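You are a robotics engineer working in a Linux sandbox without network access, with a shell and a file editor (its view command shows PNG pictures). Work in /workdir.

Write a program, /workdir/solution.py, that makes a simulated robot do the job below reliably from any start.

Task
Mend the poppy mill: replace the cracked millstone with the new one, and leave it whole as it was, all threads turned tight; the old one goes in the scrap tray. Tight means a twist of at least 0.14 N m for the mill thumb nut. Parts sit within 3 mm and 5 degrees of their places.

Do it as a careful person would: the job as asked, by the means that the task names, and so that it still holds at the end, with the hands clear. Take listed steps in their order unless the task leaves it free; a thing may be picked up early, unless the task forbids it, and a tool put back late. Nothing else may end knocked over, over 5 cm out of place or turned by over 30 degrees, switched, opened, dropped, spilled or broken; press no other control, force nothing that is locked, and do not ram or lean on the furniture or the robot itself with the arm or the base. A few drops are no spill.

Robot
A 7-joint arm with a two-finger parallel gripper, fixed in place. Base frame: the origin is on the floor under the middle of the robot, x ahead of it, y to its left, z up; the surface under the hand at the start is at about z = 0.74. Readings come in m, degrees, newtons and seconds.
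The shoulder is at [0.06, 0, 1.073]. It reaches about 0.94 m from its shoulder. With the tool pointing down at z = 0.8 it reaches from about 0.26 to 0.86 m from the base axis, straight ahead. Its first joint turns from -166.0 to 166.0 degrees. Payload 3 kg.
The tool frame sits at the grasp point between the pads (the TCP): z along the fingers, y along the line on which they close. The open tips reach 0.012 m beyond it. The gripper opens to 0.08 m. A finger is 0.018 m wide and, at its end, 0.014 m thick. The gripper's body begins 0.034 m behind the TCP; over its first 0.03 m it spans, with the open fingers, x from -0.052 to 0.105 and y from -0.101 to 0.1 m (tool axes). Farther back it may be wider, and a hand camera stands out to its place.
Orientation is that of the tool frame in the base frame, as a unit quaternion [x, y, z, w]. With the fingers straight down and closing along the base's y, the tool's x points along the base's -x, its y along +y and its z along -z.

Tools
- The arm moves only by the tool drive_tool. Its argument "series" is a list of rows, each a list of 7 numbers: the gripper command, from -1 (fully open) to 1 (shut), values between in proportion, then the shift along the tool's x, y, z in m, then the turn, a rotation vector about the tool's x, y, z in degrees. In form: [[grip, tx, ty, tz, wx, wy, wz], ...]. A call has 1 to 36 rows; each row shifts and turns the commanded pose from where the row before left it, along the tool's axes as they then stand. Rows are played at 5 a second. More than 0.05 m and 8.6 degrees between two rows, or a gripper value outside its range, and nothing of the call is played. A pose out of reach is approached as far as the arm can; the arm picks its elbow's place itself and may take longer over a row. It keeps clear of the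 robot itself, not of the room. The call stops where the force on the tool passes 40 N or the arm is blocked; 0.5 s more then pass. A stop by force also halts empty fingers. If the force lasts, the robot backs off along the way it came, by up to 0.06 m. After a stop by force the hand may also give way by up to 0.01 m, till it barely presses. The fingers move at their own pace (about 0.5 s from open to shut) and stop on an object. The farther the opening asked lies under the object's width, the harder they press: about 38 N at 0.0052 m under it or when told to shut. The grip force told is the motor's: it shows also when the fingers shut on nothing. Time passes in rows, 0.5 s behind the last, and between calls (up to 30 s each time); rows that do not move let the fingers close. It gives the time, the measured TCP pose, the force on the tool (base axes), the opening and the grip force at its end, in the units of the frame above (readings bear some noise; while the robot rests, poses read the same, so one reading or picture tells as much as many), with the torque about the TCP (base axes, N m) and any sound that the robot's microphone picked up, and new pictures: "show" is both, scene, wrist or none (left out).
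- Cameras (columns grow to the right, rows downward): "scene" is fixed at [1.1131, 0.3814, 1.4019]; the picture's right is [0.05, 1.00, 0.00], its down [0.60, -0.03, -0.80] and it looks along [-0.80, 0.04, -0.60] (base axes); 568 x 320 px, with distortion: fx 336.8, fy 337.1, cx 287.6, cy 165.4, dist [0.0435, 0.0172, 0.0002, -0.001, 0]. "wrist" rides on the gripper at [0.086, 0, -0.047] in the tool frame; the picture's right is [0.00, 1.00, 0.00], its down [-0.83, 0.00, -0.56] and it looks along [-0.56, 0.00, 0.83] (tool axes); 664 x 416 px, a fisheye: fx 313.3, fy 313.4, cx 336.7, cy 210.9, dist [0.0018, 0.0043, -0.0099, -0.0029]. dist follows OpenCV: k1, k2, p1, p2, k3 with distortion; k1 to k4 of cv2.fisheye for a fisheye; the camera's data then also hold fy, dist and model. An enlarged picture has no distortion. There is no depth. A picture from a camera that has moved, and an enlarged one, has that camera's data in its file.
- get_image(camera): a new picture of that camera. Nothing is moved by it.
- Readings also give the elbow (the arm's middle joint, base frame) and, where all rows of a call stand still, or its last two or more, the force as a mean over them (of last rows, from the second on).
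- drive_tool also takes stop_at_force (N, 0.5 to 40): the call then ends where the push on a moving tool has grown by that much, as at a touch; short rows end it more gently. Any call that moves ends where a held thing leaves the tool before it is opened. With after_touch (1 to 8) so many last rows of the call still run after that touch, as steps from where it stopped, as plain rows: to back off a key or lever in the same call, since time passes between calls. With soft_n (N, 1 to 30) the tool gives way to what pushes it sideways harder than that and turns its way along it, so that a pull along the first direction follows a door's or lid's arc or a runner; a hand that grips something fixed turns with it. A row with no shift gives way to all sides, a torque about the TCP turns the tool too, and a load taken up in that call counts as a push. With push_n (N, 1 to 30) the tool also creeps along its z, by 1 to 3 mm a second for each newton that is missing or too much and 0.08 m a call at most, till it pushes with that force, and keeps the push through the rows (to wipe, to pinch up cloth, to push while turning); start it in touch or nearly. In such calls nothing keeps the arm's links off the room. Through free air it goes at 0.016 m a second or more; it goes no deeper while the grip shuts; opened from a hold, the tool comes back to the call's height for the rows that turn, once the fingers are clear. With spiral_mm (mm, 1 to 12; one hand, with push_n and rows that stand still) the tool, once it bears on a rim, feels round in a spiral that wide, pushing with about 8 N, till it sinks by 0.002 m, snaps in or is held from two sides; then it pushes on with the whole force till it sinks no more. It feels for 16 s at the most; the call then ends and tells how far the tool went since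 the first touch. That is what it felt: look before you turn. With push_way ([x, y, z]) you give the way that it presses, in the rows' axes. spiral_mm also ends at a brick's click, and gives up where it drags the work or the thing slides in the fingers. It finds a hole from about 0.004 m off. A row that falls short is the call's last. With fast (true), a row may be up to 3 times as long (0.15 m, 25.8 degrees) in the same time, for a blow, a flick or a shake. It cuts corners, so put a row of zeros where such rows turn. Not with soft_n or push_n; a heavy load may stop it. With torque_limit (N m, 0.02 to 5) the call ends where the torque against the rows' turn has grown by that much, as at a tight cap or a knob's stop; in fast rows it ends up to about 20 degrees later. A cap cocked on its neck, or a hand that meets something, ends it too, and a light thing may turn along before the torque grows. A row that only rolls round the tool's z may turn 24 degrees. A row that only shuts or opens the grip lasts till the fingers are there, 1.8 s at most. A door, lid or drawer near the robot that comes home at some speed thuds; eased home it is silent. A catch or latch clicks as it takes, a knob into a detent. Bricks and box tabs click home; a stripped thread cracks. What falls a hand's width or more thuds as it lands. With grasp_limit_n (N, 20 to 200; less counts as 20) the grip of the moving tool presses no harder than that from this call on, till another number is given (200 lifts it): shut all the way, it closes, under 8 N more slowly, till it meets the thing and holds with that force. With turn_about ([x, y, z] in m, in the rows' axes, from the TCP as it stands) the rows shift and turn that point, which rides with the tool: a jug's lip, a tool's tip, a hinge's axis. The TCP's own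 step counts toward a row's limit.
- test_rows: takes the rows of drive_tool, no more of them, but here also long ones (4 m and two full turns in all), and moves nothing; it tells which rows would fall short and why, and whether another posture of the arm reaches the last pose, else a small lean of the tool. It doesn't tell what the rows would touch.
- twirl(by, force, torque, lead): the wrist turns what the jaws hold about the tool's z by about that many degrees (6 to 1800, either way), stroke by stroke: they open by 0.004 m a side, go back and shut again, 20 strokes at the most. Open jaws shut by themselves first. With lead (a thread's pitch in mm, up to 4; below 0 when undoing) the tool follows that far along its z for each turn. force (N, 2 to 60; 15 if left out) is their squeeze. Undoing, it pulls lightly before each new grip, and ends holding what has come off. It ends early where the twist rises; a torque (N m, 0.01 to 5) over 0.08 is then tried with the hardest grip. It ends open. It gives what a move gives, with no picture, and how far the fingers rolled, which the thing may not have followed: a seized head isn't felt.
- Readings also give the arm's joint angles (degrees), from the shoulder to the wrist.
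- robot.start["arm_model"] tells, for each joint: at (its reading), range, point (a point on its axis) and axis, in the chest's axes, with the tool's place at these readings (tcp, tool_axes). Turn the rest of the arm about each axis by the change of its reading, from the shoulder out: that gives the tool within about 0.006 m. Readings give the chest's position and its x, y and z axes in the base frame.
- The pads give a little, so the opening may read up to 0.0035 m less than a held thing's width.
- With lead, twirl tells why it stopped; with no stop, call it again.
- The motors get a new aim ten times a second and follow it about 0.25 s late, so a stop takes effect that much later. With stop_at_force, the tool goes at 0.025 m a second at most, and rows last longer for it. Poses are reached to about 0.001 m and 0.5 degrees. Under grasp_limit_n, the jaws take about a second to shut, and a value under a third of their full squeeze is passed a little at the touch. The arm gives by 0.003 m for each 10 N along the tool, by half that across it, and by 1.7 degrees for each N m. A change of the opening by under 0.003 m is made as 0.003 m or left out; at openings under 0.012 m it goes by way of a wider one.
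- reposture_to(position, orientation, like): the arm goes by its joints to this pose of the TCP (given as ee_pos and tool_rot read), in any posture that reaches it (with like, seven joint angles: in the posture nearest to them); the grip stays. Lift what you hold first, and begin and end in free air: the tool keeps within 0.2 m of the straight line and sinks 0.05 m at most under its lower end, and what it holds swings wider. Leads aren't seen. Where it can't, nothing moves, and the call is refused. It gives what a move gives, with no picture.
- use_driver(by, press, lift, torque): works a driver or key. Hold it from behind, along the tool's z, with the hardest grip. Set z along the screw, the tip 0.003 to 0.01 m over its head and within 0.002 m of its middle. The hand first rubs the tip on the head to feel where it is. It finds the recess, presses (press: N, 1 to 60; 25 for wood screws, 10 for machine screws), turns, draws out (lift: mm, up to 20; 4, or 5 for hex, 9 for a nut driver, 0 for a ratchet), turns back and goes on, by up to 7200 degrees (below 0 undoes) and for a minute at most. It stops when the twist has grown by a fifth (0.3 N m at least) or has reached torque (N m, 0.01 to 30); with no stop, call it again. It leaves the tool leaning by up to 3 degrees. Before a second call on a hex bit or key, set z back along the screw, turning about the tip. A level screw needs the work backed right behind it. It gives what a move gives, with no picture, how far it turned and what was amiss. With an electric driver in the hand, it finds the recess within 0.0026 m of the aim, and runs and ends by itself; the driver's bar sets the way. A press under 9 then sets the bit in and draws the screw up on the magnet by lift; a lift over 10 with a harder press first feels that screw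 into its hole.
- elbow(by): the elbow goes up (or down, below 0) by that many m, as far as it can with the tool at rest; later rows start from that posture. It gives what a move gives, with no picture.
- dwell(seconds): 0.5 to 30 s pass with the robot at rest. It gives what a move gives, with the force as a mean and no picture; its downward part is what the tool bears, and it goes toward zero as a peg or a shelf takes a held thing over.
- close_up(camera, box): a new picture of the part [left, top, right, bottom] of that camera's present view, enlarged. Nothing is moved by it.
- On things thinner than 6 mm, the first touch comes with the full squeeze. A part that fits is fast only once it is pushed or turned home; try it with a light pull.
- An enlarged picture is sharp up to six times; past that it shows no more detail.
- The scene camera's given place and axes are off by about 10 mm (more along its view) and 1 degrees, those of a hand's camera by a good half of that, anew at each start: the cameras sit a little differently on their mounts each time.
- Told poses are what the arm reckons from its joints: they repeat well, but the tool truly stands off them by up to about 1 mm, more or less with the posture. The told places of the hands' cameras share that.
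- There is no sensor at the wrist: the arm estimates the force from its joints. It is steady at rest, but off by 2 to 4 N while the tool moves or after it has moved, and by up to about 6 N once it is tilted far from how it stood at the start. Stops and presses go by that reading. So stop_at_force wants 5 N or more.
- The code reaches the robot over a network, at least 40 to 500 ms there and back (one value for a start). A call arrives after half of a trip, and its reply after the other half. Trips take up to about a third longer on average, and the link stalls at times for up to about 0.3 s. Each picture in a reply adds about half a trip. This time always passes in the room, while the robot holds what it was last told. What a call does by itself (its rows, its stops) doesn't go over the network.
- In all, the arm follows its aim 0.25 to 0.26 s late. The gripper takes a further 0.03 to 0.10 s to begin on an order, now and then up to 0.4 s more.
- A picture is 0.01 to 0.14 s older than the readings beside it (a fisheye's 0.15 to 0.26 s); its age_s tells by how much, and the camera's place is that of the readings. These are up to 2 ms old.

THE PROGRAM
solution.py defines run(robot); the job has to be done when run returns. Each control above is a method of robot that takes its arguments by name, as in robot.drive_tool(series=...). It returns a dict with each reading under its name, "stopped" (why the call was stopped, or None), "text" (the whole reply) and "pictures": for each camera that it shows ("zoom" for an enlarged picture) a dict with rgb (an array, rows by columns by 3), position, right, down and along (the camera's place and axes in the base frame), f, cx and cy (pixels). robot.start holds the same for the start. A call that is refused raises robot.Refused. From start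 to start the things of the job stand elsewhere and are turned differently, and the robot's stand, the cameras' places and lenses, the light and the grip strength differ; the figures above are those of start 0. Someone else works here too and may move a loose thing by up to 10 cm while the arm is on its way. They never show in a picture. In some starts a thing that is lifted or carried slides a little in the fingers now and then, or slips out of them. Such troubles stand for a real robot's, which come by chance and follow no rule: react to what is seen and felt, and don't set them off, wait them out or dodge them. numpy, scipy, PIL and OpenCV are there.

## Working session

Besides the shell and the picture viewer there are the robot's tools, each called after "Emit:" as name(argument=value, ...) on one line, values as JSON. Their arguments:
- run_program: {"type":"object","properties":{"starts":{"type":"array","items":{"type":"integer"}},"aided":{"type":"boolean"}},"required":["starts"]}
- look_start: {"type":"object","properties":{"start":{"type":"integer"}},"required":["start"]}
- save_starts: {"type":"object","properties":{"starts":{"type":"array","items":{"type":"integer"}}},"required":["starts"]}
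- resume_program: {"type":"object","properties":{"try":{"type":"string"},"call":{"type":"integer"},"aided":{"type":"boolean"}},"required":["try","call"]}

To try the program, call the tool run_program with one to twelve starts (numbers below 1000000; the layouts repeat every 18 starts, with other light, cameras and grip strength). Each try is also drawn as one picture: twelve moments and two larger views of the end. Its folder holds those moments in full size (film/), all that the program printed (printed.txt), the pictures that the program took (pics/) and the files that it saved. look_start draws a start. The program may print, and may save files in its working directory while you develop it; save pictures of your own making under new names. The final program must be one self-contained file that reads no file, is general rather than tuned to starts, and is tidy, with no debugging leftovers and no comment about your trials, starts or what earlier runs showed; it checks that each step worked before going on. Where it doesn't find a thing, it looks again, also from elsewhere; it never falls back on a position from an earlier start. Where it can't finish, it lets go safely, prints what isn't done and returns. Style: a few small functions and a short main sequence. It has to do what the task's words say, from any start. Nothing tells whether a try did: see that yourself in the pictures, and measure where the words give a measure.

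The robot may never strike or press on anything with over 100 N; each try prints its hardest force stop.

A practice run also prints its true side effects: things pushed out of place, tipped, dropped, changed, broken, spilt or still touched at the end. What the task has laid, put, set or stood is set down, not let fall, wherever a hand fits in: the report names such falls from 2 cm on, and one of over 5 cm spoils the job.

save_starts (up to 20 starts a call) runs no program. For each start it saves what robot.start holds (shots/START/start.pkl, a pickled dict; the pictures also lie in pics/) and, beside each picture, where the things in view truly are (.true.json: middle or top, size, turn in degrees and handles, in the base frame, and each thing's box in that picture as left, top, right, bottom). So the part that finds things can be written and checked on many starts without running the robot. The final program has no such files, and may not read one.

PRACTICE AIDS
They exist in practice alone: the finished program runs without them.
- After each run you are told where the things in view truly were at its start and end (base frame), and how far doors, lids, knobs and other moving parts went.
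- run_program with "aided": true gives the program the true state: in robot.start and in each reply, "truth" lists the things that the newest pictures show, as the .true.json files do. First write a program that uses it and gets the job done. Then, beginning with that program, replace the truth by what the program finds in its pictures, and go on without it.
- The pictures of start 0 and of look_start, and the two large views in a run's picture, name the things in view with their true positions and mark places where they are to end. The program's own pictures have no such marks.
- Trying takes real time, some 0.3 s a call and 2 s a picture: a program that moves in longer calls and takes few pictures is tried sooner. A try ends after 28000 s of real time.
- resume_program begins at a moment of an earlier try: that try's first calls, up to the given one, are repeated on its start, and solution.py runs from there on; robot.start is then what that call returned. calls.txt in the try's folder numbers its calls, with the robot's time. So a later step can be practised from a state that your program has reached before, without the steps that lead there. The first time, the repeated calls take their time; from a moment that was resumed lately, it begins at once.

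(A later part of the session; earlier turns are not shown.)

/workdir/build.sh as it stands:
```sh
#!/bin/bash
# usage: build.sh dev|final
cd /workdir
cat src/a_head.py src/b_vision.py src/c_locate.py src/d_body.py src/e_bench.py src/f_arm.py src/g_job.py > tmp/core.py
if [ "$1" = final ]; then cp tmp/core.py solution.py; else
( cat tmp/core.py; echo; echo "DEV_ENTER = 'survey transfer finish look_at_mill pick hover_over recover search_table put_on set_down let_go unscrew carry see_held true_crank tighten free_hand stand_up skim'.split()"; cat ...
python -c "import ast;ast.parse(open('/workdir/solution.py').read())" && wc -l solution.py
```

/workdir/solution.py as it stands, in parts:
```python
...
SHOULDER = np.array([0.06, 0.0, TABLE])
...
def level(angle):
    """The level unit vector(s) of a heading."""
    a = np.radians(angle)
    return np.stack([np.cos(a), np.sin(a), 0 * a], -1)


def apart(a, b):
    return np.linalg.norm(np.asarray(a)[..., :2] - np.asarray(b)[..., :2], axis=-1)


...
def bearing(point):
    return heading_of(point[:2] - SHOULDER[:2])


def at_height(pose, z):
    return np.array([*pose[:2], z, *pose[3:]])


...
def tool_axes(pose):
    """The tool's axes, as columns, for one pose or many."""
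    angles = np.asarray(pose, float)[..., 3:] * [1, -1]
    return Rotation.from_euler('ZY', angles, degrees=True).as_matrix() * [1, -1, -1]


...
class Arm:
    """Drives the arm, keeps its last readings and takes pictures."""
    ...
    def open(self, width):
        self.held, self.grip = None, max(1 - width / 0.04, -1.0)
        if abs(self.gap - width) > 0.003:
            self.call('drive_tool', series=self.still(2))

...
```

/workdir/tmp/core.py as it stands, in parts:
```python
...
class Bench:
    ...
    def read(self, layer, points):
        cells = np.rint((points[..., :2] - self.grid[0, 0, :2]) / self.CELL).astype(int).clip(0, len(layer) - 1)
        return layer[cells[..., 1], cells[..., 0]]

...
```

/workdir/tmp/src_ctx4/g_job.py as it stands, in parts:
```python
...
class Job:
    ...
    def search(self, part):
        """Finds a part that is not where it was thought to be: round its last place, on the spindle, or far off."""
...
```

Emit:
run_program(starts=[1060], aided=true)

```text
start 1060: the program ran to its end; ended at 2 s after 12 calls; force stops 0; side effects: none; picture: runs/042_start1060/film.png
truly, at the start (base frame, m): poppy mill middle [0.229, 0.606, 0.82], turned -23.0 degrees; new millstone middle [0.02, 0.655, 0.765], turned 3.0 degrees; brass seed cup middle [0.229, 0.606, 0.853], turned -23.0 degrees; mill crank middle [0.261, 0.604, 0.889], turned -3.0 degrees; mill thumb nut middle [0.229, 0.606, 0.893], turned -23.0 degrees; cracked millstone middle [0.229, 0.606, 0.815], turned -23.0 degrees; scrap top [0.517, 0.589, 0.744], turned 26.0 degrees
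truly, at the end (base frame, m): poppy mill middle [0.229, 0.606, 0.82], turned -23.0 degrees; new millstone middle [0.02, 0.655, 0.765], turned 3.0 degrees; brass seed cup middle [0.229, 0.606, 0.853], turned -23.0 degrees; mill crank middle [0.261, 0.604, 0.889], turned -3.0 degrees; mill thumb nut middle [0.229, 0.606, 0.893], turned -23.0 degrees; cracked millstone middle [0.229, 0.606, 0.815], turned -23.0 degrees; scrap top [0.517, 0.589, 0.744], turned 26.0 degrees
pose [-0.146, 0.357, 1.165, 179.885, -0.0] [57.0, -44.2, 47.5, 129.8, 31.1, 84.5, 91.7]
80 would fall short: row 3, 4, 5, 6, 7, 8, 9, 10, 11 (row 3: the arm would meet the robot's body; short by 0.017 m and 5.0 degrees; another posture of the arm reaches the la
80 far would fall short: row 3, 5, 6, 7, 8, 9, 10, 11 (row 3: the arm would meet the robot's body; short by 0.03 m and 7.0 degrees; another posture of the arm reaches the last p
level would fall short: row 3, 5, 6, 7, 8 (row 3: the arm would meet the robot's body; short by 0.037 m and 0.0 degrees; another posture of the arm reaches the last pose)
out every row is in reach
up would fall short: row 3 (row 3: the arm would meet the robot's body; short by 0.022 m and 0.0 degrees; no clear posture reaches the last pose from here; it does with the 
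elbow [-0.0768, -0.1171, 1.3448] None ['joint angles: [59.7, -42.3, 46.0, 130.0, 29.2, 83.3, 93.5]', 'elbow: [-0.0768, -0.1171, 1.3448]', 'out of reach, approached as far as the arm can: row 1']
pose [-0.146, 0.357, 1.165, 179.885, -0.0] [59.7, -42.3, 46.0, 130.0, 29.2, 83.3, 93.5]
80 would fall short: row 3, 4, 5, 6, 7, 8, 9, 10, 11 (row 3: the arm would meet the robot's body; short by 0.017 m and 5.0 degrees; another posture of the arm reaches the la
80 far would fall short: row 3, 5, 6, 7, 8, 9, 10, 11 (row 3: the arm would meet the robot's body; short by 0.03 m and 7.0 degrees; another posture of the arm reaches the last p
level would fall short: row 3, 4, 5, 6, 7, 8 (row 3: the arm would meet the robot's body; short by 0.037 m and 0.0 degrees; another posture of the arm reaches the last pose)
out every row is in reach
up would fall short: row 3 (row 3: the arm would meet the robot's body; short by 0.022 m and 0.0 degrees; no clear posture reaches the last pose from here; it does with the 
reposture_to was refused: it found no way there; nothing moved
```

```bash
cd /workdir && cat > tmp/x6.py <<'EOF'

def run(robot):
    import itertools
    arm = Arm(robot)
    def rows_to(goals):
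        rows, place, axes = [], arm.pose[:3], arm.tool
        for pose in goals:
            turn = Rotation.from_matrix(axes.T @ tool_axes(pose)).as_rotvec(degrees=True)
            rows.append([-1, *(axes.T @ (pose[:3] - place)).tolist(), *turn.tolist()])
            place, axes = pose[:3], tool_axes(pose)
        return rows
    out = open('tests.txt', 'w')
    b = bearing(arm.pose)
    good = []
    for reach, aside, up, first in itertools.product((0, .05, .1, .15, .2), (0, 5, 10), (.1, .2, .3, .4), (0, 1)):
        p1 = arm.pose.copy(); p1[:2] = (SHOULDER + (apart(arm.pose, SHOULDER) + reach) * level(b + aside))[:2]
        p2 = at_height(p1, p1[2] + up)
        p3 = np.array([*(SHOULDER + (apart(arm.pose, SHOULDER) + reach) * level(80))[:2], *p2[2:]])
        t = robot.test_rows(series=rows_to([p1, p2, p3] if first else [p2, p3]))['text']
        print(reach, aside, up, first, t[:200].replace('\n', ' | '), file=out, flush=True)
        if t.startswith('every'): good.append((reach, aside, up, first))
    print(good)
EOF
./build.sh final && cat tmp/x6.py >> solution.py
```

```text
1343 solution.py
```

Emit:
run_program(starts=[1060], aided=true)

```text
start 1060: the program ran to its end; ended at 15 s after 120 calls; force stops 0; side effects: none; picture: runs/043_start1060/film.png
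truly, at the start (base frame, m): poppy mill middle [0.229, 0.606, 0.82], turned -23.0 degrees; new millstone middle [0.02, 0.655, 0.765], turned 3.0 degrees; brass seed cup middle [0.229, 0.606, 0.853], turned -23.0 degrees; mill crank middle [0.261, 0.604, 0.889], turned -3.0 degrees; mill thumb nut middle [0.229, 0.606, 0.893], turned -23.0 degrees; cracked millstone middle [0.229, 0.606, 0.815], turned -23.0 degrees; scrap top [0.517, 0.589, 0.744], turned 26.0 degrees
truly, at the end (base frame, m): poppy mill middle [0.229, 0.606, 0.82], turned -23.0 degrees; new millstone middle [0.02, 0.655, 0.765], turned 3.0 degrees; brass seed cup middle [0.229, 0.606, 0.853], turned -23.0 degrees; mill crank middle [0.261, 0.604, 0.889], turned -3.0 degrees; mill thumb nut middle [0.229, 0.606, 0.893], turned -23.0 degrees; cracked millstone middle [0.229, 0.606, 0.815], turned -23.0 degrees; scrap top [0.517, 0.589, 0.744], turned 26.0 degrees
[]
```

```bash
cd /workdir && awk '$4==1' runs/043_start1060/tests.txt | sed 's/would fall short: //; s/the arm would meet the robot.s body/BODY/; s/another posture of the arm reaches the last pose/ANOTHER/; s/no clear posture reaches the last pose from here/NONE/' | cut -c1-150 | awk 'NR%2==0' | head -32; python - <<'EOF'
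import pickle,cv2,numpy as np,glob
ims=[cv2.imread(f) for f in sorted(glob.glob('/workdir/runs/041_start1060/film/*.png'))]
print([i.shape for i in ims][:2])
w=cv2.imread('/workdir/shots/1060/pics/000_wrist.png')
a=np.hstack([cv2.resize(ims[0],(738,416)),w])
cv2.imwrite('/workdir/tmp/a.png',a)
EOF
```

```text
0 0 0.2 1 row 2, 3 (row 2: BODY; short by 0.138 m and 0.0 degrees; ANOTHER)
0 0 0.4 1 row 2, 3 (row 2: BODY; short by 0.338 m and 0.0 degrees; NONE)
0 5 0.2 1 row 2, 3 (row 2: BODY; short by 0.138 m and 0.0 degrees; ANOTHER)
0 5 0.4 1 row 2, 3 (row 2: BODY; short by 0.338 m and 0.0 degrees; NONE)
0 10 0.2 1 row 2, 3 (row 2: BODY; short by 0.15 m and 0.0 degrees; ANOTHER)
0 10 0.4 1 row 2, 3 (row 2: BODY; short by 0.35 m and 0.0 degrees; NONE)
0.05 0 0.2 1 row 2, 3 (row 2: BODY; short by 0.1 m and 0.0 degrees; ANOTHER)
0.05 0 0.4 1 row 2, 3 (row 2: BODY; short by 0.3 m and 0.0 degrees; NONE)
0.05 5 0.2 1 row 2, 3 (row 2: BODY; short by 0.128 m and 0.0 degrees; ANOTHER)
0.05 5 0.4 1 row 2, 3 (row 2: BODY; short by 0.328 m and 0.0 degrees; NONE)
0.05 10 0.2 1 row 2, 3 (row 2: BODY; short by 0.135 m and 0.0 degrees; ANOTHER)
0.05 10 0.4 1 row 2, 3 (row 2: BODY; short by 0.335 m and 0.0 degrees; NONE)
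0.1 0 0.2 1 row 2, 3 (row 2: BODY; short by 0.04 m and 0.0 degrees; ANOTHER)
0.1 0 0.4 1 row 2, 3 (row 2: BODY; short by 0.24 m and 0.0 degrees; NONE)
0.1 5 0.2 1 row 2, 3 (row 2: BODY; short by 0.007 m and 0.0 degrees; ANOTHER)
0.1 5 0.4 1 row 2, 3 (row 2: BODY; short by 0.207 m and 0.0 degrees; NONE)
0.1 10 0.2 1 row 3 (row 3: BODY; short by 0.408 m and 0.0 degrees; ANOTHER)
0.1 10 0.4 1 row 2, 3 (row 2: BODY; short by 0.17 m and 0.0 degrees; NONE)
0.15 0 0.2 1 row 2, 3 (row 2: BODY; short by 0.087 m and 0.0 degrees; ANOTHER)
0.15 0 0.4 1 row 2, 3 (row 2: BODY; short by 0.287 m and 0.0 degrees; NONE)
0.15 5 0.2 1 row 2, 3 (row 2: BODY; short by 0.046 m and 0.0 degrees; ANOTHER)
0.15 5 0.4 1 row 2, 3 (row 2: BODY; short by 0.246 m and 0.0 degrees; NONE)
0.15 10 0.2 1 row 2, 3 (row 2: BODY; short by 0.02 m and 0.0 degrees; ANOTHER)
0.15 10 0.4 1 row 2, 3 (row 2: BODY; short by 0.22 m and 0.0 degrees; NONE)
0.2 0 0.2 1 row 2, 3 (row 2: BODY; short by 0.164 m and 0.0 degrees; NONE; it does with the tool turned by [15.0, 0.0, 
0.2 0 0.4 1 row 2, 3 (row 2: BODY; short by 0.364 m and 0.0 degrees; NONE)
0.2 5 0.2 1 row 2, 3 (row 2: BODY; short by 0.106 m and 0.0 degrees; NONE; it does with the tool turned by [15.0, 0.0, 
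0.2 5 0.4 1 row 2, 3 (row 2: BODY; short by 0.306 m and 0.0 degrees; NONE)
0.2 10 0.2 1 row 2, 3 (row 2: BODY; short by 0.08 m and 0.0 degrees; NONE; it does with the tool turned by [15.0, 0.0, 0
0.2 10 0.4 1 row 2, 3 (row 2: BODY; short by 0.28 m and 0.0 degrees; NONE)
[(400, 640, 3), (400, 640, 3)]
```

Emit:
look_start(start=1060)

```text
clock: 0.0
ee_pos: [-0.1455, 0.3572, 1.1648]
tool_rot: [0.001, 1.0, -0.001, 0.0]
wrist_force: [0.0, 0.0, 0.0]
wrist_torque: [0.0, 0.0, 0.0]
finger_gap: 0.08
finger_force: 0.0
joint angles: [57.0, -44.2, 47.5, 129.8, 31.1, 84.5, 91.7]
elbow: [-0.0891, -0.118, 1.338]
chest position: [0.0, -0.0001, 1.0729]
chest axes: [[1.0, 0.0, 0.0], [0.0, 1.0, 0.0], [0.0, 0.0, 1.0]]
pictures: runs/044_start1060/pics/000_scene.png, runs/044_start1060/pics/000_wrist.png
```

```bash
cd /workdir && cat > tmp/x6.py <<'EOF'

def run(robot):
    import itertools
    arm = Arm(robot)
    out = open('tests.txt', 'w')
    b = bearing(arm.pose)
    for direction, reach, z, like in itertools.product((b, 105, 80, 40), (0.35, 0.5), (1.165, 1.35), (0, 1, 2)):
        pose = np.array([*(SHOULDER + reach * level(direction))[:2], z, 180, 0])
        arguments = dict(position=pose[:3].tolist(), orientation=Rotation.from_matrix(tool_axes(pose)).as_quat().tolist())
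        if like: arguments['like'] = [direction, -20, 0, 117, 0, 100, direction] if like == 1 else [direction - 60, 30, 70, 117, -30, 70, direction]
        try:
            r = robot.reposture_to(**arguments)
            print(round(direction), reach, z, like, 'OK', r['joint angles'], r['elbow'], file=out, flush=True)
            if direction < 100: break
        except robot.Refused as e:
            print(round(direction), reach, z, like, str(e)[:80], file=out, flush=True)
EOF
./build.sh final && cat tmp/x6.py >> solution.py
```

```text
1343 solution.py
```

Emit:
run_program(starts=[1060], aided=true)

```text
start 1060: the program ran to its end; ended at 8 s after 48 calls; force stops 0; side effects: none; picture: runs/045_start1060/film.png
truly, at the start (base frame, m): poppy mill middle [0.229, 0.606, 0.82], turned -23.0 degrees; new millstone middle [0.02, 0.655, 0.765], turned 3.0 degrees; brass seed cup middle [0.229, 0.606, 0.853], turned -23.0 degrees; mill crank middle [0.261, 0.604, 0.889], turned -3.0 degrees; mill thumb nut middle [0.229, 0.606, 0.893], turned -23.0 degrees; cracked millstone middle [0.229, 0.606, 0.815], turned -23.0 degrees; scrap top [0.517, 0.589, 0.744], turned 26.0 degrees
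truly, at the end (base frame, m): poppy mill middle [0.229, 0.606, 0.82], turned -23.0 degrees; new millstone middle [0.02, 0.655, 0.765], turned 3.0 degrees; brass seed cup middle [0.229, 0.606, 0.853], turned -23.0 degrees; mill crank middle [0.261, 0.604, 0.889], turned -3.0 degrees; mill thumb nut middle [0.229, 0.606, 0.893], turned -23.0 degrees; cracked millstone middle [0.229, 0.606, 0.815], turned -23.0 degrees; scrap top [0.517, 0.589, 0.744], turned 26.0 degrees
```

```bash
cd /workdir && ./build.sh final; cut -c1-130 runs/045_start1060/tests.txt | awk '{$1=$1};1' | grep -v "found no way" | head -20; grep -c "found no way" runs/045_start1060/tests.txt; echo; sed -n 205,300p runs/041_start1050/log.txt | cut -c1-200 | grep -v "^#.*drive_tool\|dwell\|reposture"
```

```text
1343 solution.py
120 0.5 1.165 0 OK [9.8, -81.0, 56.3, 110.4, 67.6, 117.2, 71.2] [-0.2521, 0.0159, 1.1678]
47

#138 get_image {'camera': 'wrist'}
  -- find_scrap_tray [0.4978, 0.503, 0.744] [0.0s]
>> skim cracked millstone [0.498, 0.503, 0.783, -27.992, 50.0]
>> see_held cracked millstone
#140 close_up {'camera': 'wrist', 'box': [134.0, 1.0, 548.0, 415.0]}
  -- locate n3 r0.0439 near[0.4981, 0.5042, 0.7962] reach0.01 -> [0.4979, 0.5041, 0.7953] ax[-0.4, -0.1] share 0.59 [0.4s]
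>> let_go cracked millstone
#149 get_image {'camera': 'wrist'}
#150 close_up {'camera': 'wrist', 'box': [51.0, 153.0, 313.0, 415.0]}
  -- locate n3 r0.0439 near[0.5043, 0.5935, 0.742] reach0.015 -> [0.5029, 0.5922, 0.7426] ax[1.7, 1.7] share 0.16 [0.4s]
#151 close_up {'camera': 'wrist', 'box': [9.0, 167.0, 257.0, 415.0]}
  -- locate n3 r0.0439 near[0.5433, 0.6085, 0.742] reach0.015 -> [0.5374, 0.6059, 0.7493] ax[0.4, -0.4] share 0.21 [0.4s]
#152 close_up {'camera': 'wrist', 'box': [48.0, 181.0, 282.0, 415.0]}
  -- locate n3 r0.0439 near[0.4803, 0.6235, 0.742] reach0.015 -> [0.4813, 0.6133, 0.7383] ax[1.9, -2.4] share 0.13 [0.4s]
#153 close_up {'camera': 'wrist', 'box': [396.0, 179.0, 632.0, 415.0]}
  -- locate n3 r0.0439 near[0.3903, 0.4525, 0.742] reach0.015 -> [0.3938, 0.4498, 0.7495] ax[-0.2, 1.1] share 0.12 [0.4s]
  !! TROUBLE ('the cracked millstone is not seen where it was put',)
>> transfer 1 cracked millstone scrap
>> free_hand
>> recover cracked millstone 0
>> look_at_mill 0
#160 close_up {'camera': 'wrist', 'box': [227.0, 0.0, 455.0, 228.0]}
  -- locate n3 r0.0688 near[0.2059, 0.5066, 0.7405] reach0.012 -> [0.2056, 0.5067, 0.7405] ax[0.0, 0.1] share 0.95 [0.1s]
#161 close_up {'camera': 'wrist', 'box': [263.0, 50.0, 421.0, 208.0]}
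  -- locate n2 r0.0439 near[0.2056, 0.5067, 0.7945] reach0.001 -> [0.2048, 0.5037, 0.7849] ax[-0.1, 0.1] share 0.54 [0.5s]
#162 close_up {'camera': 'wrist', 'box': [257.0, 52.0, 427.0, 222.0]}
  -- locate n2 r0.0439 near[0.2056, 0.5067, 0.8145] reach0.001 -> [0.2061, 0.5071, 0.8065] ax[0.3, 1.8] share 0.16 [0.5s]
#163 close_up {'camera': 'wrist', 'box': [249.0, 55.0, 435.0, 241.0]}
  -- locate n2 r0.0439 near[0.2056, 0.5067, 0.8345] reach0.001 -> [0.2057, 0.5068, 0.8328] ax[0.5, -0.6] share 0.14 [0.5s]
#164 close_up {'camera': 'wrist', 'box': [240.0, 58.0, 444.0, 262.0]}
  -- locate n2 r0.0439 near[0.2056, 0.5067, 0.8545] reach0.001 -> [0.2062, 0.5058, 0.8556] ax[-1.0, 2.3] share 0.11 [0.4s]
#165 close_up {'camera': 'wrist', 'box': [230.0, 62.0, 456.0, 288.0]}
  -- locate n2 r0.0439 near[0.2056, 0.5067, 0.8745] reach0.001 -> [0.2065, 0.51, 0.8741] ax[-1.4, -6.9] share 0.11 [0.4s]
#166 close_up {'camera': 'wrist', 'box': [217.0, 68.0, 469.0, 320.0]}
  -- locate n2 r0.0439 near[0.2056, 0.5067, 0.8945] reach0.001 -> [0.2059, 0.5073, 0.9084] ax[-2.7, 0.6] share 0.09 [0.5s]
>> search_table cracked millstone
#169 get_image {'camera': 'wrist'}
#170 close_up {'camera': 'wrist', 'box': [159.0, 208.0, 271.0, 320.0]}
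  -- locate_fallen cracked millstone near[0.471, 0.527, 0.74] -> [0.501, 0.505, 0.74] tilt 1 az 56 share 0.86 [2.6s]
#171 close_up {'camera': 'wrist', 'box': [276.0, 206.0, 388.0, 318.0]}
  -- locate_fallen cracked millstone near[0.236, 0.582, 0.74] -> [0.223, 0.557, 0.782] tilt 180 az 70 share 0.13 [2.2s]
  -- locate_fallen cracked millstone near[0.236, 0.582, 0.77] -> [0.243, 0.587, 0.813] tilt 88 az 93 share 0.14 [2.2s]
#172 close_up {'camera': 'wrist', 'box': [350.0, 81.0, 462.0, 193.0]}
  -- locate_fallen cracked millstone near[0.046, 0.387, 0.74] -> [0.038, 0.369, 0.784] tilt 89 az 96 share 0.26 [2.3s]
#173 close_up {'camera': 'wrist', 'box': [411.0, 258.0, 523.0, 370.0]}
  -- locate_fallen cracked millstone near[-0.019, 0.802, 0.74] -> [-0.022, 0.812, 0.782] tilt 180 az 147 share 0.21 [2.8s]
#174 close_up {'camera': 'wrist', 'box': [429.0, 250.0, 541.0, 362.0]}
  -- locate_fallen cracked millstone near[-0.064, 0.797, 0.74] -> [-0.058, 0.799, 0.782] tilt 180 az -57 share 0.19 [2.7s]
#177 get_image {'camera': 'wrist'}
#178 close_up {'camera': 'wrist', 'box': [292.0, 234.0, 404.0, 346.0]}
  -- locate_fallen cracked millstone near[0.471, 0.527, 0.74] -> [0.5, 0.505, 0.741] tilt 0 az 43 share 0.87 [2.5s]
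#179 close_up {'camera': 'wrist', 'box': [421.0, 172.0, 533.0, 284.0]}
  -- locate_fallen cracked millstone near[0.191, 0.587, 0.74] -> [0.219, 0.572, 0.784] tilt 90 az -168 share 0.27 [2.3s]
  -- locate_fallen cracked millstone near[0.191, 0.587, 0.77] -> [0.221, 0.613, 0.812] tilt 180 az 92 share 0.18 [2.5s]
#180 close_up {'camera': 'wrist', 'box': [425.0, 41.0, 537.0, 153.0]}
  -- locate_fallen cracked millstone near[0.046, 0.382, 0.74] -> [0.048, 0.373, 0.784] tilt 90 az 105 share 0.23 [2.6s]
#181 close_up {'camera': 'wrist', 'box': [525.0, 179.0, 637.0, 291.0]}
  -- locate_fallen cracked millstone near[-0.024, 0.797, 0.74] -> [-0.009, 0.795, 0.783] tilt 88 az -162 share 0.28 [3.4s]
#182 close_up {'camera': 'wrist', 'box': [539.0, 186.0, 651.0, 298.0]}
  -- locate_fallen cracked millstone near[-0.059, 0.852, 0.74] -> [-0.028, 0.83, 0.748] tilt 10 az 117 share 0.27 [3.5s]
#185 get_image {'camera': 'wrist'}
#186 close_up {'camera': 'wrist', 'box': [57.0, 137.0, 169.0, 249.0]}
  -- locate_fallen cracked millstone near[0.471, 0.527, 0.74] -> [0.503, 0.505, 0.739] tilt 1 az 34 share 0.87 [2.8s]
#187 close_up {'camera': 'wrist', 'box': [135.0, 164.0, 247.0, 276.0]}
  -- locate_fallen cracked millstone near[0.271, 0.557, 0.74] -> [0.255, 0.548, 0.784] tilt 90 az -47 share 0.20 [2.4s]
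  -- locate_fallen cracked millstone near[0.271, 0.557, 0.77] -> [0.29, 0.55, 0.812] tilt 180 az -75 share 0.19 [2.4s]
#188 close_up {'camera': 'wrist', 'box': [258.0, 91.0, 370.0, 203.0]}
  -- locate_fallen cracked millstone near[0.046, 0.387, 0.74] -> [0.03, 0.371, 0.783] tilt 87 az 93 share 0.33 [2.1s]
#189 close_up {'camera': 'wrist', 'box': [105.0, 185.0, 217.0, 297.0]}
  -- locate_fallen cracked millstone near[0.346, 0.617, 0.74] -> [0.379, 0.636, 0.748] tilt 12 az 146 share 0.16 [2.7s]
#190 close_up {'camera': 'wrist', 'box': [284.0, 285.0, 396.0, 397.0]}
  -- locate_fallen cracked millstone near[-0.064, 0.797, 0.74] -> [-0.044, 0.812, 0.74] tilt 0 az 98 share 0.22 [2.6s]
  !! TROUBLE ('the cracked millstone is not found',)
>> transfer 2 cracked millstone scrap
>> free_hand
```

```bash
cd /workdir; cat tmp/t50.py; python tmp/t50.py 041_start1050 041_start1097 041_start1137 041_start1002
```

```text
exec(open('/workdir/tmp/t49.py').read().split("if __name__")[0])
ims=[]
for run in sys.argv[1:]:
    b0,views,d=rebuild(run)
    t0=time.time(); b=Bench(b0.mill,views); b.knob,b.scrap=b0.knob,b0.scrap
    spots=[s for s,c in b.free_spots(0.48)]
    im=picture(b,views,run,spots); ims.append(cv2.resize(im,(392,392),interpolation=cv2.INTER_AREA))
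sheet(ims,4)
```

View /workdir/tmp/a.png

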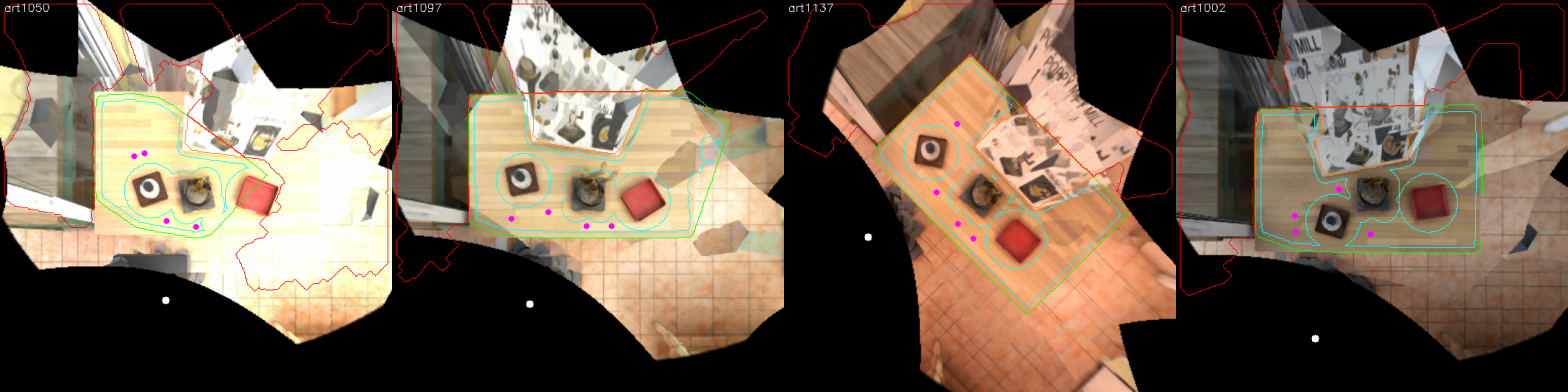

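```bash
cd /workdir && sed -n 575,800p runs/041_start1097/log.txt | grep -v "^#.*drive_tool\|dwell\|reposture\|TEXT\|locate_fallen.*share 0.[0-3]" | cut -c1-175 | sed "s/{'camera': 'wrist', 'box'.*//" | grep -v "^#[0-9]* close_up $" | head -120; grep -n "close_up" runs/041_start1097/log.txt | awk -F: '$1>595 && $1<612' | cut -c1-80; ls runs/041_start1097/pics | tail -5
```

```text
>> skim thumb nut [0.339, 0.522, 0.931, -15.753, 0.0]
  -- locate n10 r0.0688 near[0.3394, 0.5221, 0.7405] reach0.012 -> [0.3395, 0.5222, 0.7406] ax[-0.1, -0.0] share 0.69 [0.2s]
>> see_held thumb nut
  -- locate n2 r0.0139 near[0.3405, 0.5211, 0.9273] reach0.01 -> [0.3441, 0.5204, 0.9283] ax[-3.2, 0.5] share 0.42 [0.4s]
>> tighten
#385 t919.6 twirl {'by': 900, 'force': 20, 'lead': 1.25, 'torque': 0.16} p[0.3392, 0.5217, 0.9028] h164.3 l3.5 gap0.0446 G0.1 F[0.3, 1.9, 2.3] T[-0.22, -0.13, 0.07] q[74.0, 21
#386 t920.5 elbow {'by': 0.2} p[0.3392, 0.5217, 0.9028] h164.3 l3.5 gap0.0446 G0.0 F[0.4, 2.0, 2.4] T[-0.23, -0.11, 0.07] q[74.0, 21.0, -13.0, 117.0, 12.0, 43.0, 68.0] 
#387 t985.6 twirl {'by': 900, 'force': 20, 'lead': 1.25, 'torque': 0.16} p[0.3403, 0.5218, 0.8997] h164.1 l3.5 gap0.0446 G0.0 F[0.6, 0.3, 1.7] T[0.09, 0.15, 0.1] q[72.0, 21.0,
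#388 t986.6 elbow {'by': 0.2} p[0.3403, 0.5218, 0.8997] h164.1 l3.5 gap0.0446 G0.1 F[0.5, 0.4, 1.8] T[0.08, 0.13, 0.1] q[72.0, 21.0, -12.0, 118.0, 11.0, 43.0, 69.0] 
#389 t1023.3 twirl {'by': 900, 'force': 20, 'lead': 1.25, 'torque': 0.16} p[0.3393, 0.5212, 0.8999] h-130.4 l1.3 gap0.045 G0.0 F[-0.4, 2.4, 0.7] T[-0.36, 0.09, 0.01] q[66.0, 2
#390 t1035.2 twirl {'by': 20, 'force': 20, 'lead': 1.25, 'torque': 0.25} p[0.3392, 0.5213, 0.8999] h-140.0 l1.0 gap0.0446 G0.1 F[-0.1, 2.3, 2.0] T[-0.33, -0.12, 0.08] q[67.0, 
#391 t1047.0 twirl {'by': 20, 'force': 20, 'lead': 1.25, 'torque': 0.25} p[0.3391, 0.5214, 0.9001] h-141.7 l1.2 gap0.045 G0.2 F[-0.4, 0.6, 2.7] T[-0.06, -0.1, 0.17] q[67.0, 21
#392 t1058.7 twirl {'by': 900, 'force': 20, 'lead': 1.25, 'torque': 0.16} p[0.3393, 0.5217, 0.9002] h-141.8 l1.1 gap0.045 G0.1 F[0.4, 1.1, 3.5] T[-0.07, 0.04, 0.06] q[67.0, 21
>> let_go thumb nut
  -- locate n10 r0.0688 near[0.3395, 0.5222, 0.7405] reach0.012 -> [0.3394, 0.5221, 0.7404] ax[0.0, -0.1] share 0.72 [0.2s]
  -- locate n2 r0.0139 near[0.3394, 0.5221, 0.8868] reach0.001 -> [0.3395, 0.5221, 0.8814] ax[-0.1, 0.0] share 0.53 [0.5s]
  !! TROUBLE ('the thumb nut is not seen where it was put',)
>> transfer 1 thumb nut mill
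>> free_hand
>> recover thumb nut 0
>> look_at_mill 0
  -- locate n10 r0.0688 near[0.3394, 0.5221, 0.7405] reach0.012 -> [0.3394, 0.5219, 0.7408] ax[-0.0, -0.1] share 0.67 [0.2s]
  -- locate n2 r0.0139 near[0.3394, 0.5219, 0.8855] reach0.001 -> [0.3394, 0.5218, 0.8819] ax[-0.4, -0.2] share 0.49 [0.5s]
  -- locate n2 r0.0139 near[0.3394, 0.5219, 0.9055] reach0.001 -> [0.3378, 0.5205, 0.8906] ax[0.3, -0.9] share 0.25 [0.5s]
>> search_table thumb nut
#409 get_image {'camera': 'wrist'}
#417 get_image {'camera': 'wrist'}
  -- locate_fallen thumb nut near[0.554, 0.502, 0.74] -> [0.566, 0.518, 0.754] tilt 89 az -5 share 0.41 [1.4s]
#425 get_image {'camera': 'wrist'}
  -- locate_fallen thumb nut near[0.634, 0.537, 0.74] -> [0.637, 0.512, 0.743] tilt 19 az 101 share 0.42 [1.5s]
  !! TROUBLE ('the thumb nut is not found',)
>> transfer 2 thumb nut mill
>> free_hand
>> recover thumb nut 40
>> look_at_mill 40
  -- locate n10 r0.0688 near[0.3394, 0.5219, 0.7405] reach0.012 -> [0.3396, 0.522, 0.7408] ax[-0.1, -0.1] share 0.62 [0.1s]
  -- locate n2 r0.0139 near[0.3396, 0.522, 0.8855] reach0.001 -> [0.3396, 0.5216, 0.8826] ax[-0.3, 0.4] share 0.56 [0.5s]
  -- locate n2 r0.0139 near[0.3396, 0.522, 0.9055] reach0.001 -> [0.3388, 0.5205, 0.9042] ax[3.3, 4.9] share 0.11 [0.4s]
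>> pick thumb nut mill
>> hover_over thumb nut mill
  -- locate n10 r0.0688 near[0.3396, 0.522, 0.7405] reach0.012 -> [0.3393, 0.5217, 0.7405] ax[-0.0, -0.0] share 0.69 [0.1s]
  -- locate n2 r0.0139 near[0.3393, 0.5217, 0.8826] reach0.001 -> [0.3392, 0.5217, 0.8816] ax[0.0, 0.0] share 0.62 [0.4s]
>> unscrew
#451 t1208.8 twirl {'by': -900, 'force': 20, 'lead': -1.25} p[0.3396, 0.5221, 0.8994] h52.0 l-0.4 gap0.0457 G0.1 F[-0.6, 3.9, 2.6] T[-0.44, 0.01, 0.14] q[22.0, 27.0, 42.0, 117
>> hover_over thumb nut table
  -- locate n10 r0.0688 near[0.3393, 0.5217, 0.7405] reach0.012 -> [0.3392, 0.522, 0.7405] ax[0.0, -0.0] share 0.74 [0.2s]
  -- locate n2 r0.0139 near[0.3392, 0.522, 0.8816] reach0.001 -> [0.3393, 0.5221, 0.8846] ax[-0.1, -0.0] share 0.64 [0.5s]
#463 t1294.9 twirl {'by': -900, 'force': 20, 'lead': -1.25} p[0.3398, 0.5221, 0.9019] h31.9 l0.3 gap0.0454 G0.1 F[0.7, 1.3, 3.6] T[-0.2, -0.08, 0.13] q[24.0, 26.0, 39.0, 117.0
>> hover_over thumb nut table
  -- locate n10 r0.0688 near[0.3392, 0.522, 0.7405] reach0.012 -> [0.3393, 0.5218, 0.7405] ax[0.0, -0.1] share 0.73 [0.2s]
  -- locate n2 r0.0139 near[0.3393, 0.5218, 0.8846] reach0.001 -> [0.3394, 0.5217, 0.8878] ax[-0.0, -0.0] share 0.58 [0.5s]
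#477 t1355.2 twirl {'by': -900, 'force': 20, 'lead': -1.25} p[0.3391, 0.522, 0.9103] h102.2 l0.1 gap0.0295 G18.1 F[-1.7, 1.1, 0.9] T[-0.03, -0.03, 0.16] q[19.0, 27.0, 45.0, 11
>> put_on thumb nut
>> carry thumb nut mill
>> skim thumb nut [0.339, 0.522, 0.931, -377.821, 0.0]
  -- locate n10 r0.0688 near[0.3393, 0.5218, 0.7405] reach0.012 -> [0.3391, 0.5221, 0.7407] ax[-0.1, -0.1] share 0.69 [0.2s]
>> see_held thumb nut
  -- locate n2 r0.0139 near[0.3392, 0.5217, 0.927] reach0.01 -> [0.3384, 0.522, 0.9281] ax[-1.2, 0.6] share 0.40 [0.4s]
  !! TROUBLE ('the thumb nut is not seen in the fingers',)
>> transfer 3 thumb nut mill
>> free_hand
>> set_down thumb nut table
>> carry thumb nut table
>> skim thumb nut [0.149, 0.447, 0.931, -297.945, 0.0]
>> see_held thumb nut
  -- locate n2 r0.0139 near[0.1497, 0.447, 0.7955] reach0.01 -> [0.1491, 0.4453, 0.7963] ax[-0.8, -1.6] share 0.38 [0.4s]
>> let_go thumb nut
  -- locate n2 r0.0139 near[0.1493, 0.4457, 0.742] reach0.012 -> [0.1495, 0.4463, 0.7369] ax[-0.0, -0.0] share 0.58 [0.1s]
>> recover thumb nut 80
>> look_at_mill 80
  -- locate n10 r0.0688 near[0.3391, 0.5221, 0.7405] reach0.012 -> [0.3396, 0.5222, 0.741] ax[-0.1, -0.1] share 0.75 [0.1s]
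  -- locate n2 r0.0139 near[0.3396, 0.5222, 0.8855] reach0.001 -> [0.3419, 0.5199, 0.8758] ax[-3.9, 4.5] share 0.25 [0.4s]
  -- locate n2 r0.0139 near[0.3396, 0.5222, 0.9055] reach0.001 -> [0.3383, 0.5237, 0.9177] ax[1.9, -0.2] share 0.14 [0.4s]
>> search_table thumb nut
#501 get_image {'camera': 'wrist'}
  -- locate_fallen thumb nut near[0.149, 0.447, 0.74] -> [0.149, 0.446, 0.756] tilt 180 az -109 share 0.53 [1.1s]
  -- locate_fallen thumb nut near[0.379, 0.592, 0.74] -> [0.373, 0.583, 0.742] tilt 15 az 93 share 0.42 [1.4s]
  -- locate_fallen thumb nut near[0.379, 0.592, 0.77] -> [0.362, 0.57, 0.773] tilt 10 az -62 share 0.40 [1.3s]
#509 get_image {'camera': 'wrist'}
  -- locate_fallen thumb nut near[0.149, 0.447, 0.74] -> [0.148, 0.445, 0.756] tilt 180 az -174 share 0.91 [1.3s]
605:#395 close_up {'camera': 'wrist', 'box': [164.0, 0.0, 530.0, 366.0]}
607:#396 close_up {'camera': 'wrist', 'box': [286.0, 211.0, 420.0, 345.0]}
686_zoom.png
687_zoom.json
687_zoom.png
688_zoom.json
688_zoom.png
```

```bash
cd /workdir && sed -n 551,574p runs/041_start1097/log.txt | grep -v "dwell\|reposture\|TEXT" | cut -c1-175; echo ...; sed -n 98,113p runs/041_start1097/log.txt | cut -c1-175;  echo ...; sed -n 425,480p runs/041_start1097/log.txt | grep -v "^#.*drive_tool\|dwell\|reposture\|TEXT\|close_up\|locate_fallen.*share 0.[0-3]" | cut -c1-175; echo; grep -h -A3 ">> let_go thumb nut" runs/0[34]*/log.txt | grep -c . ; python - <<'EOF'
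import re,glob,numpy as np
# nut sightings on the table: foot height and share
Z=[]
for f in glob.glob('/workdir/runs/0[234]*/log.txt'):
    for l in open(f):
        m=re.search(r'locate n2 r0.0139 near\[.*?, .*?, 0.742\] reach(\S+) -> \[.*?, .*?, (\S+)\].*share (\S+)',l)
        if m and float(m[3])>.5: Z.append((float(m[2]),float(m[3]),m[1],f.split('/')[-2]))
Z.sort(); print(len(Z)); print(Z[:14]); print(Z[-4:]); print(np.percentile([z[1] for z in Z],[0,5,10,25,50]))
EOF
```

```text
>> transfer 0 thumb nut mill
>> pick thumb nut mill
#362 t826.3 drive_tool {'series': 5} p[0.3385, 0.5215, 1.0202] h176.3 l-0.4 gap0.045 G0.0 F[0.8, 1.2, 1.3] T[-0.14, 0.18, -0.08] q[100.0, 13.0, -40.0, 113.0, 10.0, 57.0, 59.0]
>> hover_over thumb nut mill
#365 t830.6 drive_tool {'series': 2} p[0.2665, 0.3969, 1.2198] h-117.7 l14.7 gap0.0508 G0.0 F[0.9, 1.9, 1.1] T[-0.18, 0.19, 0.05] q[79.0, -11.0, -15.0, 106.0, -2.0, 99.0, 2.0]
#366 t833.6 drive_tool {'series': 10} p[0.1499, 0.4467, 0.9701] h-120.1 l0.2 gap0.0508 G0.2 F[1.8, 0.2, 1.9] T[0.05, 0.12, 0.21] q[81.0, -7.0, -2.0, 143.0, -1.0, 44.0, 20.0] 
#367 t835.4 drive_tool {'series': 6} p[0.1488, 0.448, 0.8144] h-120.1 l0.0 gap0.0508 G0.0 F[-0.2, 1.1, 3.4] T[-0.17, 0.0, 0.02] q[83.0, 15.0, -4.0, 145.0, 3.0, 20.0, 16.0] 
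#368 close_up {'camera': 'wrist', 'box': [262.0, 149.0, 432.0, 319.0]}
  -- locate n2 r0.0139 near[0.1494, 0.4473, 0.742] reach0.012 -> [0.1368, 0.4606, 0.7448] ax[-0.0, 0.0] share 0.15 [0.2s]
#369 get_image {'camera': 'wrist'}
#370 close_up {'camera': 'wrist', 'box': [152.0, 43.0, 362.0, 253.0]}
  -- locate n2 r0.0139 near[0.1584, 0.3978, 0.742] reach0.015 -> [0.1602, 0.3984, 0.7371] ax[0.2, -0.0] share 0.56 [0.4s]
#371 t838.9 drive_tool {'series': 6} p[0.1492, 0.4481, 0.9697] h-120.1 l0.0 gap0.0508 G0.1 F[0.4, 0.8, 0.7] T[-0.16, 0.07, -0.02] q[82.0, -7.0, -3.0, 143.0, -0.0, 44.0, 19.0] 
#372 t840.7 drive_tool {'series': 6} p[0.1604, 0.3984, 0.9699] h-95.7 l-0.1 gap0.0508 G0.0 F[0.0, 0.8, 1.2] T[-0.2, -0.01, 0.13] q[82.0, -15.0, -6.0, 152.0, -2.0, 43.0, -7.0] 
#373 t842.5 drive_tool {'series': 6} p[0.1602, 0.3978, 0.815] h-96.2 l-0.1 gap0.0508 G0.0 F[0.6, 2.4, 1.9] T[-0.14, 0.14, 0.04] q[84.0, 10.0, -7.0, 154.0, 4.0, 16.0, -11.0] 
#374 close_up {'camera': 'wrist', 'box': [266.0, 150.0, 434.0, 318.0]}
  -- locate n2 r0.0139 near[0.1602, 0.3984, 0.742] reach0.012 -> [0.1604, 0.398, 0.7369] ax[-0.0, 0.0] share 0.59 [0.2s]
#375 t847.1 drive_tool {'series': 18, 'stop_at_force': 10} p[0.1603, 0.3981, 0.7547] h-96.3 l0.3 gap0.0508 G0.1 F[-0.5, 1.7, 1.8] T[-0.06, -0.09, 0.15] q[80.0, 22.0, -2.0, 151
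#376 t848.4 drive_tool {'series': 2} p[0.1602, 0.3982, 0.7547] h-95.8 l0.3 gap0.0288 G30.9 F[-0.1, 1.6, 2.1] T[-0.07, -0.04, 0.27] q[80.0, 22.0, -2.0, 151.0, 7.0, 7.0, -14.0] 
#377 t849.8 drive_tool {'series': 4} p[0.1602, 0.3977, 0.809] h-95.8 l0.3 gap0.0288 G31.4 F[-0.7, 2.2, 1.7] T[-0.16, -0.03, -0.06] q[82.0, 12.0, -6.0, 153.0, 4.0, 15.0, -11.0]
>> put_on thumb nut
>> carry thumb nut mill
...
>> skim thumb nut [0.149, 0.447, 0.931, -297.982, 0.0]
#70 t274.9 drive_tool {'series': 14} p[0.1497, 0.4464, 0.8095] h62.4 l-0.0 gap0.0288 G31.3 F[0.5, 0.5, 1.5] T[-0.02, -0.08, 0.08] q[42.0, 20.0, 32.0, 144.0, -29.0, 22.0, -143.
>> see_held thumb nut
#71 close_up {'camera': 'wrist', 'box': [241.0, 187.0, 469.0, 415.0]}
  -- locate n2 r0.0139 near[0.1497, 0.4464, 0.795] reach0.01 -> [0.1495, 0.4463, 0.7956] ax[-0.1, 0.2] share 0.95 [0.3s]
#72 t276.6 drive_tool {'series': 3} p[0.1487, 0.4468, 0.8097] h61.8 l0.1 gap0.0288 G31.0 F[0.1, 0.8, 1.7] T[-0.18, 0.13, 0.1] q[42.0, 20.0, 32.0, 144.0, -29.0, 22.0, -142.0] 
#73 t277.8 drive_tool {'series': 3} p[0.1492, 0.4477, 0.8095] h61.8 l0.1 gap0.0288 G30.6 F[-0.7, 0.7, 1.9] T[-0.03, -0.13, 0.04] q[42.0, 20.0, 32.0, 144.0, -29.0, 22.0, -142.0
#74 t279.0 drive_tool {'series': 3} p[0.1501, 0.447, 0.8094] h61.8 l0.0 gap0.0288 G30.9 F[-0.7, 1.0, 2.6] T[-0.1, -0.04, 0.17] q[42.0, 20.0, 32.0, 144.0, -29.0, 22.0, -142.0] 
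#75 t280.2 drive_tool {'series': 3} p[0.1493, 0.4464, 0.8096] h61.8 l0.5 gap0.0288 G30.9 F[-0.6, 1.2, 2.2] T[-0.21, -0.09, 0.0] q[42.0, 20.0, 32.0, 144.0, -30.0, 21.0, -142.0]
#76 t283.7 drive_tool {'series': 14, 'stop_at_force': 6} p[0.1496, 0.4469, 0.7627] h62.3 l-0.1 gap0.0288 G31.1 F[1.2, -1.0, 3.6] T[0.06, 0.11, 0.21] q[50.0, 27.0, 22.0, 141.0,
#77 t285.6 drive_tool {'series': 13, 'stop_at_force': 6} p[0.1493, 0.4474, 0.7543] h62.4 l-0.1 gap0.0288 G30.8 F[1.8, -2.1, 3.8] T[0.21, 0.02, 0.32] q[51.0, 29.0, 21.0, 140.0,
>> let_go thumb nut
#78 t286.6 drive_tool {'series': 2} p[0.1493, 0.4474, 0.7543] h62.4 l-0.1 gap0.0508 G0.0 F[1.7, -2.0, 3.8] T[0.21, 0.03, 0.31] q[51.0, 29.0, 21.0, 140.0, -38.0, 16.0, -136.0] 
#79 t290.9 drive_tool {'series': 18, 'stop_at_force': 15} p[0.1492, 0.4469, 0.8151] h62.4 l-0.1 gap0.0508 G0.0 F[-1.8, -0.1, 1.5] T[0.07, -0.26, 0.1] q[41.0, 19.0, 33.0, 144.0
#80 close_up {'camera': 'wrist', 'box': [264.0, 148.0, 434.0, 318.0]}
  -- locate n2 r0.0139 near[0.1491, 0.4472, 0.742] reach0.012 -> [0.1494, 0.4473, 0.7408] ax[0.0, -0.0] share 0.90 [0.1s]
...
  !! TROUBLE ('the seed cup slipped out of the fingers',)
>> transfer 1 seed cup mill
>> free_hand
>> recover seed cup 0
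>> look_at_mill 0
  -- locate n6 r0.0688 near[0.3394, 0.5219, 0.7405] reach0.012 -> [0.3392, 0.5219, 0.741] ax[-0.0, 0.1] share 0.89 [0.1s]
  -- locate n4 r0.0268 near[0.3392, 0.5219, 0.8365] reach0.001 -> [0.3407, 0.5215, 0.8345] ax[-2.3, -0.4] share 0.19 [1.0s]
  -- locate n4 r0.0268 near[0.3392, 0.5219, 0.8565] reach0.001 -> [0.3375, 0.5187, 0.8478] ax[1.4, 4.6] share 0.12 [0.9s]
  -- locate n4 r0.0268 near[0.3392, 0.5219, 0.8765] reach0.001 -> [0.3368, 0.5217, 0.8759] ax[5.0, 1.0] share 0.09 [0.9s]
  -- locate n4 r0.0268 near[0.3392, 0.5219, 0.8965] reach0.001 -> [0.3376, 0.5229, 0.9069] ax[1.4, -0.4] share 0.09 [0.9s]
>> search_table seed cup
#300 get_image {'camera': 'wrist'}
  -- locate_fallen seed cup near[0.459, 0.377, 0.74] -> [0.459, 0.377, 0.741] tilt 0 az 173 share 0.95 [2.4s]
  -- locate_fallen seed cup near[0.009, 0.412, 0.74] -> [0.03, 0.419, 0.767] tilt 89 az 94 share 0.44 [2.5s]
>> pick seed cup mill
>> hover_over seed cup mill
  -- locate n5 r0.0268 near[0.4588, 0.3774, 0.742] reach0.012 -> [0.4593, 0.3766, 0.7406] ax[-0.0, -0.0] share 0.99 [0.3s]

234
83
[(0.7365, 0.63, '0.012', '021_start0'), (0.7366, 0.55, '0.012', '021_start0'), (0.7369, 0.58, '0.012', '041_start1097'), (0.7369, 0.59, '0.012', '041_start1097'), (0.7371, 0.56, '0.015', '041_start1097'), (0.7396, 1.0, '0.012', '041_start1084'), (0.7398, 0.88, '0.012', '030_start32'), (0.7398, 0.88, '0.012', '041_start1078'), (0.7398, 0.9, '0.012', '029_start32'), (0.7398, 1.0, '0.012', '041_start1084'), (0.7399, 0.86, '0.012', '023_start0'), (0.7402, 0.93, '0.012', '029_start31'), (0.7402, 0.96, '0.012', '030_start45'), (0.7403, 0.85, '0.012', '029_start31')]
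[(0.7418, 0.9, '0.012', '029_start38'), (0.7418, 0.97, '0.012', '029_start38'), (0.742, 0.95, '0.012', '030_start49'), (0.7421, 0.88, '0.012', '030_start49')]
[0.55  0.649 0.86  0.89  0.93 ]
```

```bash
cd /workdir && python - <<'EOF'
import re,glob,numpy as np,collections
Z=collections.defaultdict(list)
for f in glob.glob('/workdir/runs/0[234]*/log.txt'):
    for l in open(f):
        m=re.search(r'locate n(\d) r(\S+) near\[.*?, .*?, 0.742\] reach(\S+) -> \[.*?, .*?, (\S+)\].*share (\S+)',l)
        if m and float(m[5])>.53: Z[m[2]].append((float(m[4]),float(m[5]),m[3],f.split('/')[-2]))
for k,z in Z.items():
    z.sort(); print(k,len(z),z[:6],z[-2:],'shares',np.percentile([x[1] for x in z],[0,2,10,50]).round(2))
# sightings in the fingers and on the spindle: how near the limits are they?
H=collections.defaultdict(list)
for f in glob.glob('/workdir/runs/0[34]*/log.txt'):
    L=open(f).read().splitlines()
    for i,l in enumerate(L):
        if l.startswith('>> see_held'):
            m=re.search(r'share (\S+)',L[i+2])
            if m: H[l[12:]].append((float(m[1]),f.split('/')[-2][4:]))
for k,z in H.items():
    z.sort(); print('held',k,len(z),z[:5],np.median([x[0] for x in z]))
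EOF
```

```text
0.0139 83 [(0.7365, 0.63, '0.012', '021_start0'), (0.7366, 0.55, '0.012', '021_start0'), (0.7369, 0.58, '0.012', '041_start1097'), (0.7369, 0.59, '0.012', '041_start1097'), (0.7371, 0.56, '0.015', '041_start1097'), (0.7396, 1.0, '0.012', '041_start1084')] [(0.742, 0.95, '0.012', '030_start49'), (0.7421, 0.88, '0.012', '030_start49')] shares [0.55 0.57 0.86 0.93]
0.012 80 [(0.739, 0.85, '0.012', '041_start1084'), (0.7392, 0.86, '0.012', '041_start1078'), (0.7393, 0.79, '0.012', '041_start1084'), (0.7394, 0.79, '0.012', '029_start39'), (0.7394, 0.81, '0.012', '030_start32'), (0.7394, 0.82, '0.012', '041_start1078')] [(0.741, 0.83, '0.012', '030_start49'), (0.7411, 0.8, '0.012', '030_start49')] shares [0.74 0.76 0.78 0.84]
0.0268 69 [(0.7394, 0.98, '0.012', '041_start1084'), (0.7396, 0.98, '0.012', '041_start1084'), (0.7397, 0.98, '0.012', '041_start1078'), (0.7399, 0.99, '0.012', '041_start1078'), (0.7399, 1.0, '0.012', '029_start31'), (0.74, 0.98, '0.012', '029_start30')] [(0.7418, 0.99, '0.012', '029_start38'), (0.742, 0.99, '0.012', '030_start49')] shares [0.96 0.98 0.98 0.99]
0.0439 69 [(0.7395, 0.74, '0.012', '021_start2'), (0.7426, 0.75, '0.012', '041_start1084'), (0.7426, 0.87, '0.012', '041_start1078'), (0.7428, 0.88, '0.012', '029_start31'), (0.7428, 0.89, '0.012', '029_start30'), (0.7429, 0.87, '0.012', '041_start1078')] [(0.7448, 0.88, '0.012', '030_start49'), (0.745, 0.93, '0.012', '030_start49')] shares [0.74 0.74 0.81 0.87]
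held thumb nut 48 [(0.38, 'start1097'), (0.4, 'start1097'), (0.42, 'start1097'), (0.78, 'start1046'), (0.79, 'start1091')] 0.93
held crank 45 [(0.71, 'start1073'), (0.72, 'start1091'), (0.72, 'start1137'), (0.72, 'start45'), (0.72, 'start45')] 0.8
held seed cup 45 [(0.77, 'start1091'), (0.77, 'start44'), (0.79, 'start44'), (0.8, 'start1091'), (0.81, 'start1084')] 0.93
held cracked millstone 23 [(0.49, 'start1091'), (0.53, 'start44'), (0.57, 'start1084'), (0.59, 'start1050'), (0.62, 'start47')] 0.68
held new millstone 22 [(0.5, 'start44'), (0.57, 'start1091'), (0.59, 'start1084'), (0.65, 'start41'), (0.65, 'start48')] 0.695
```

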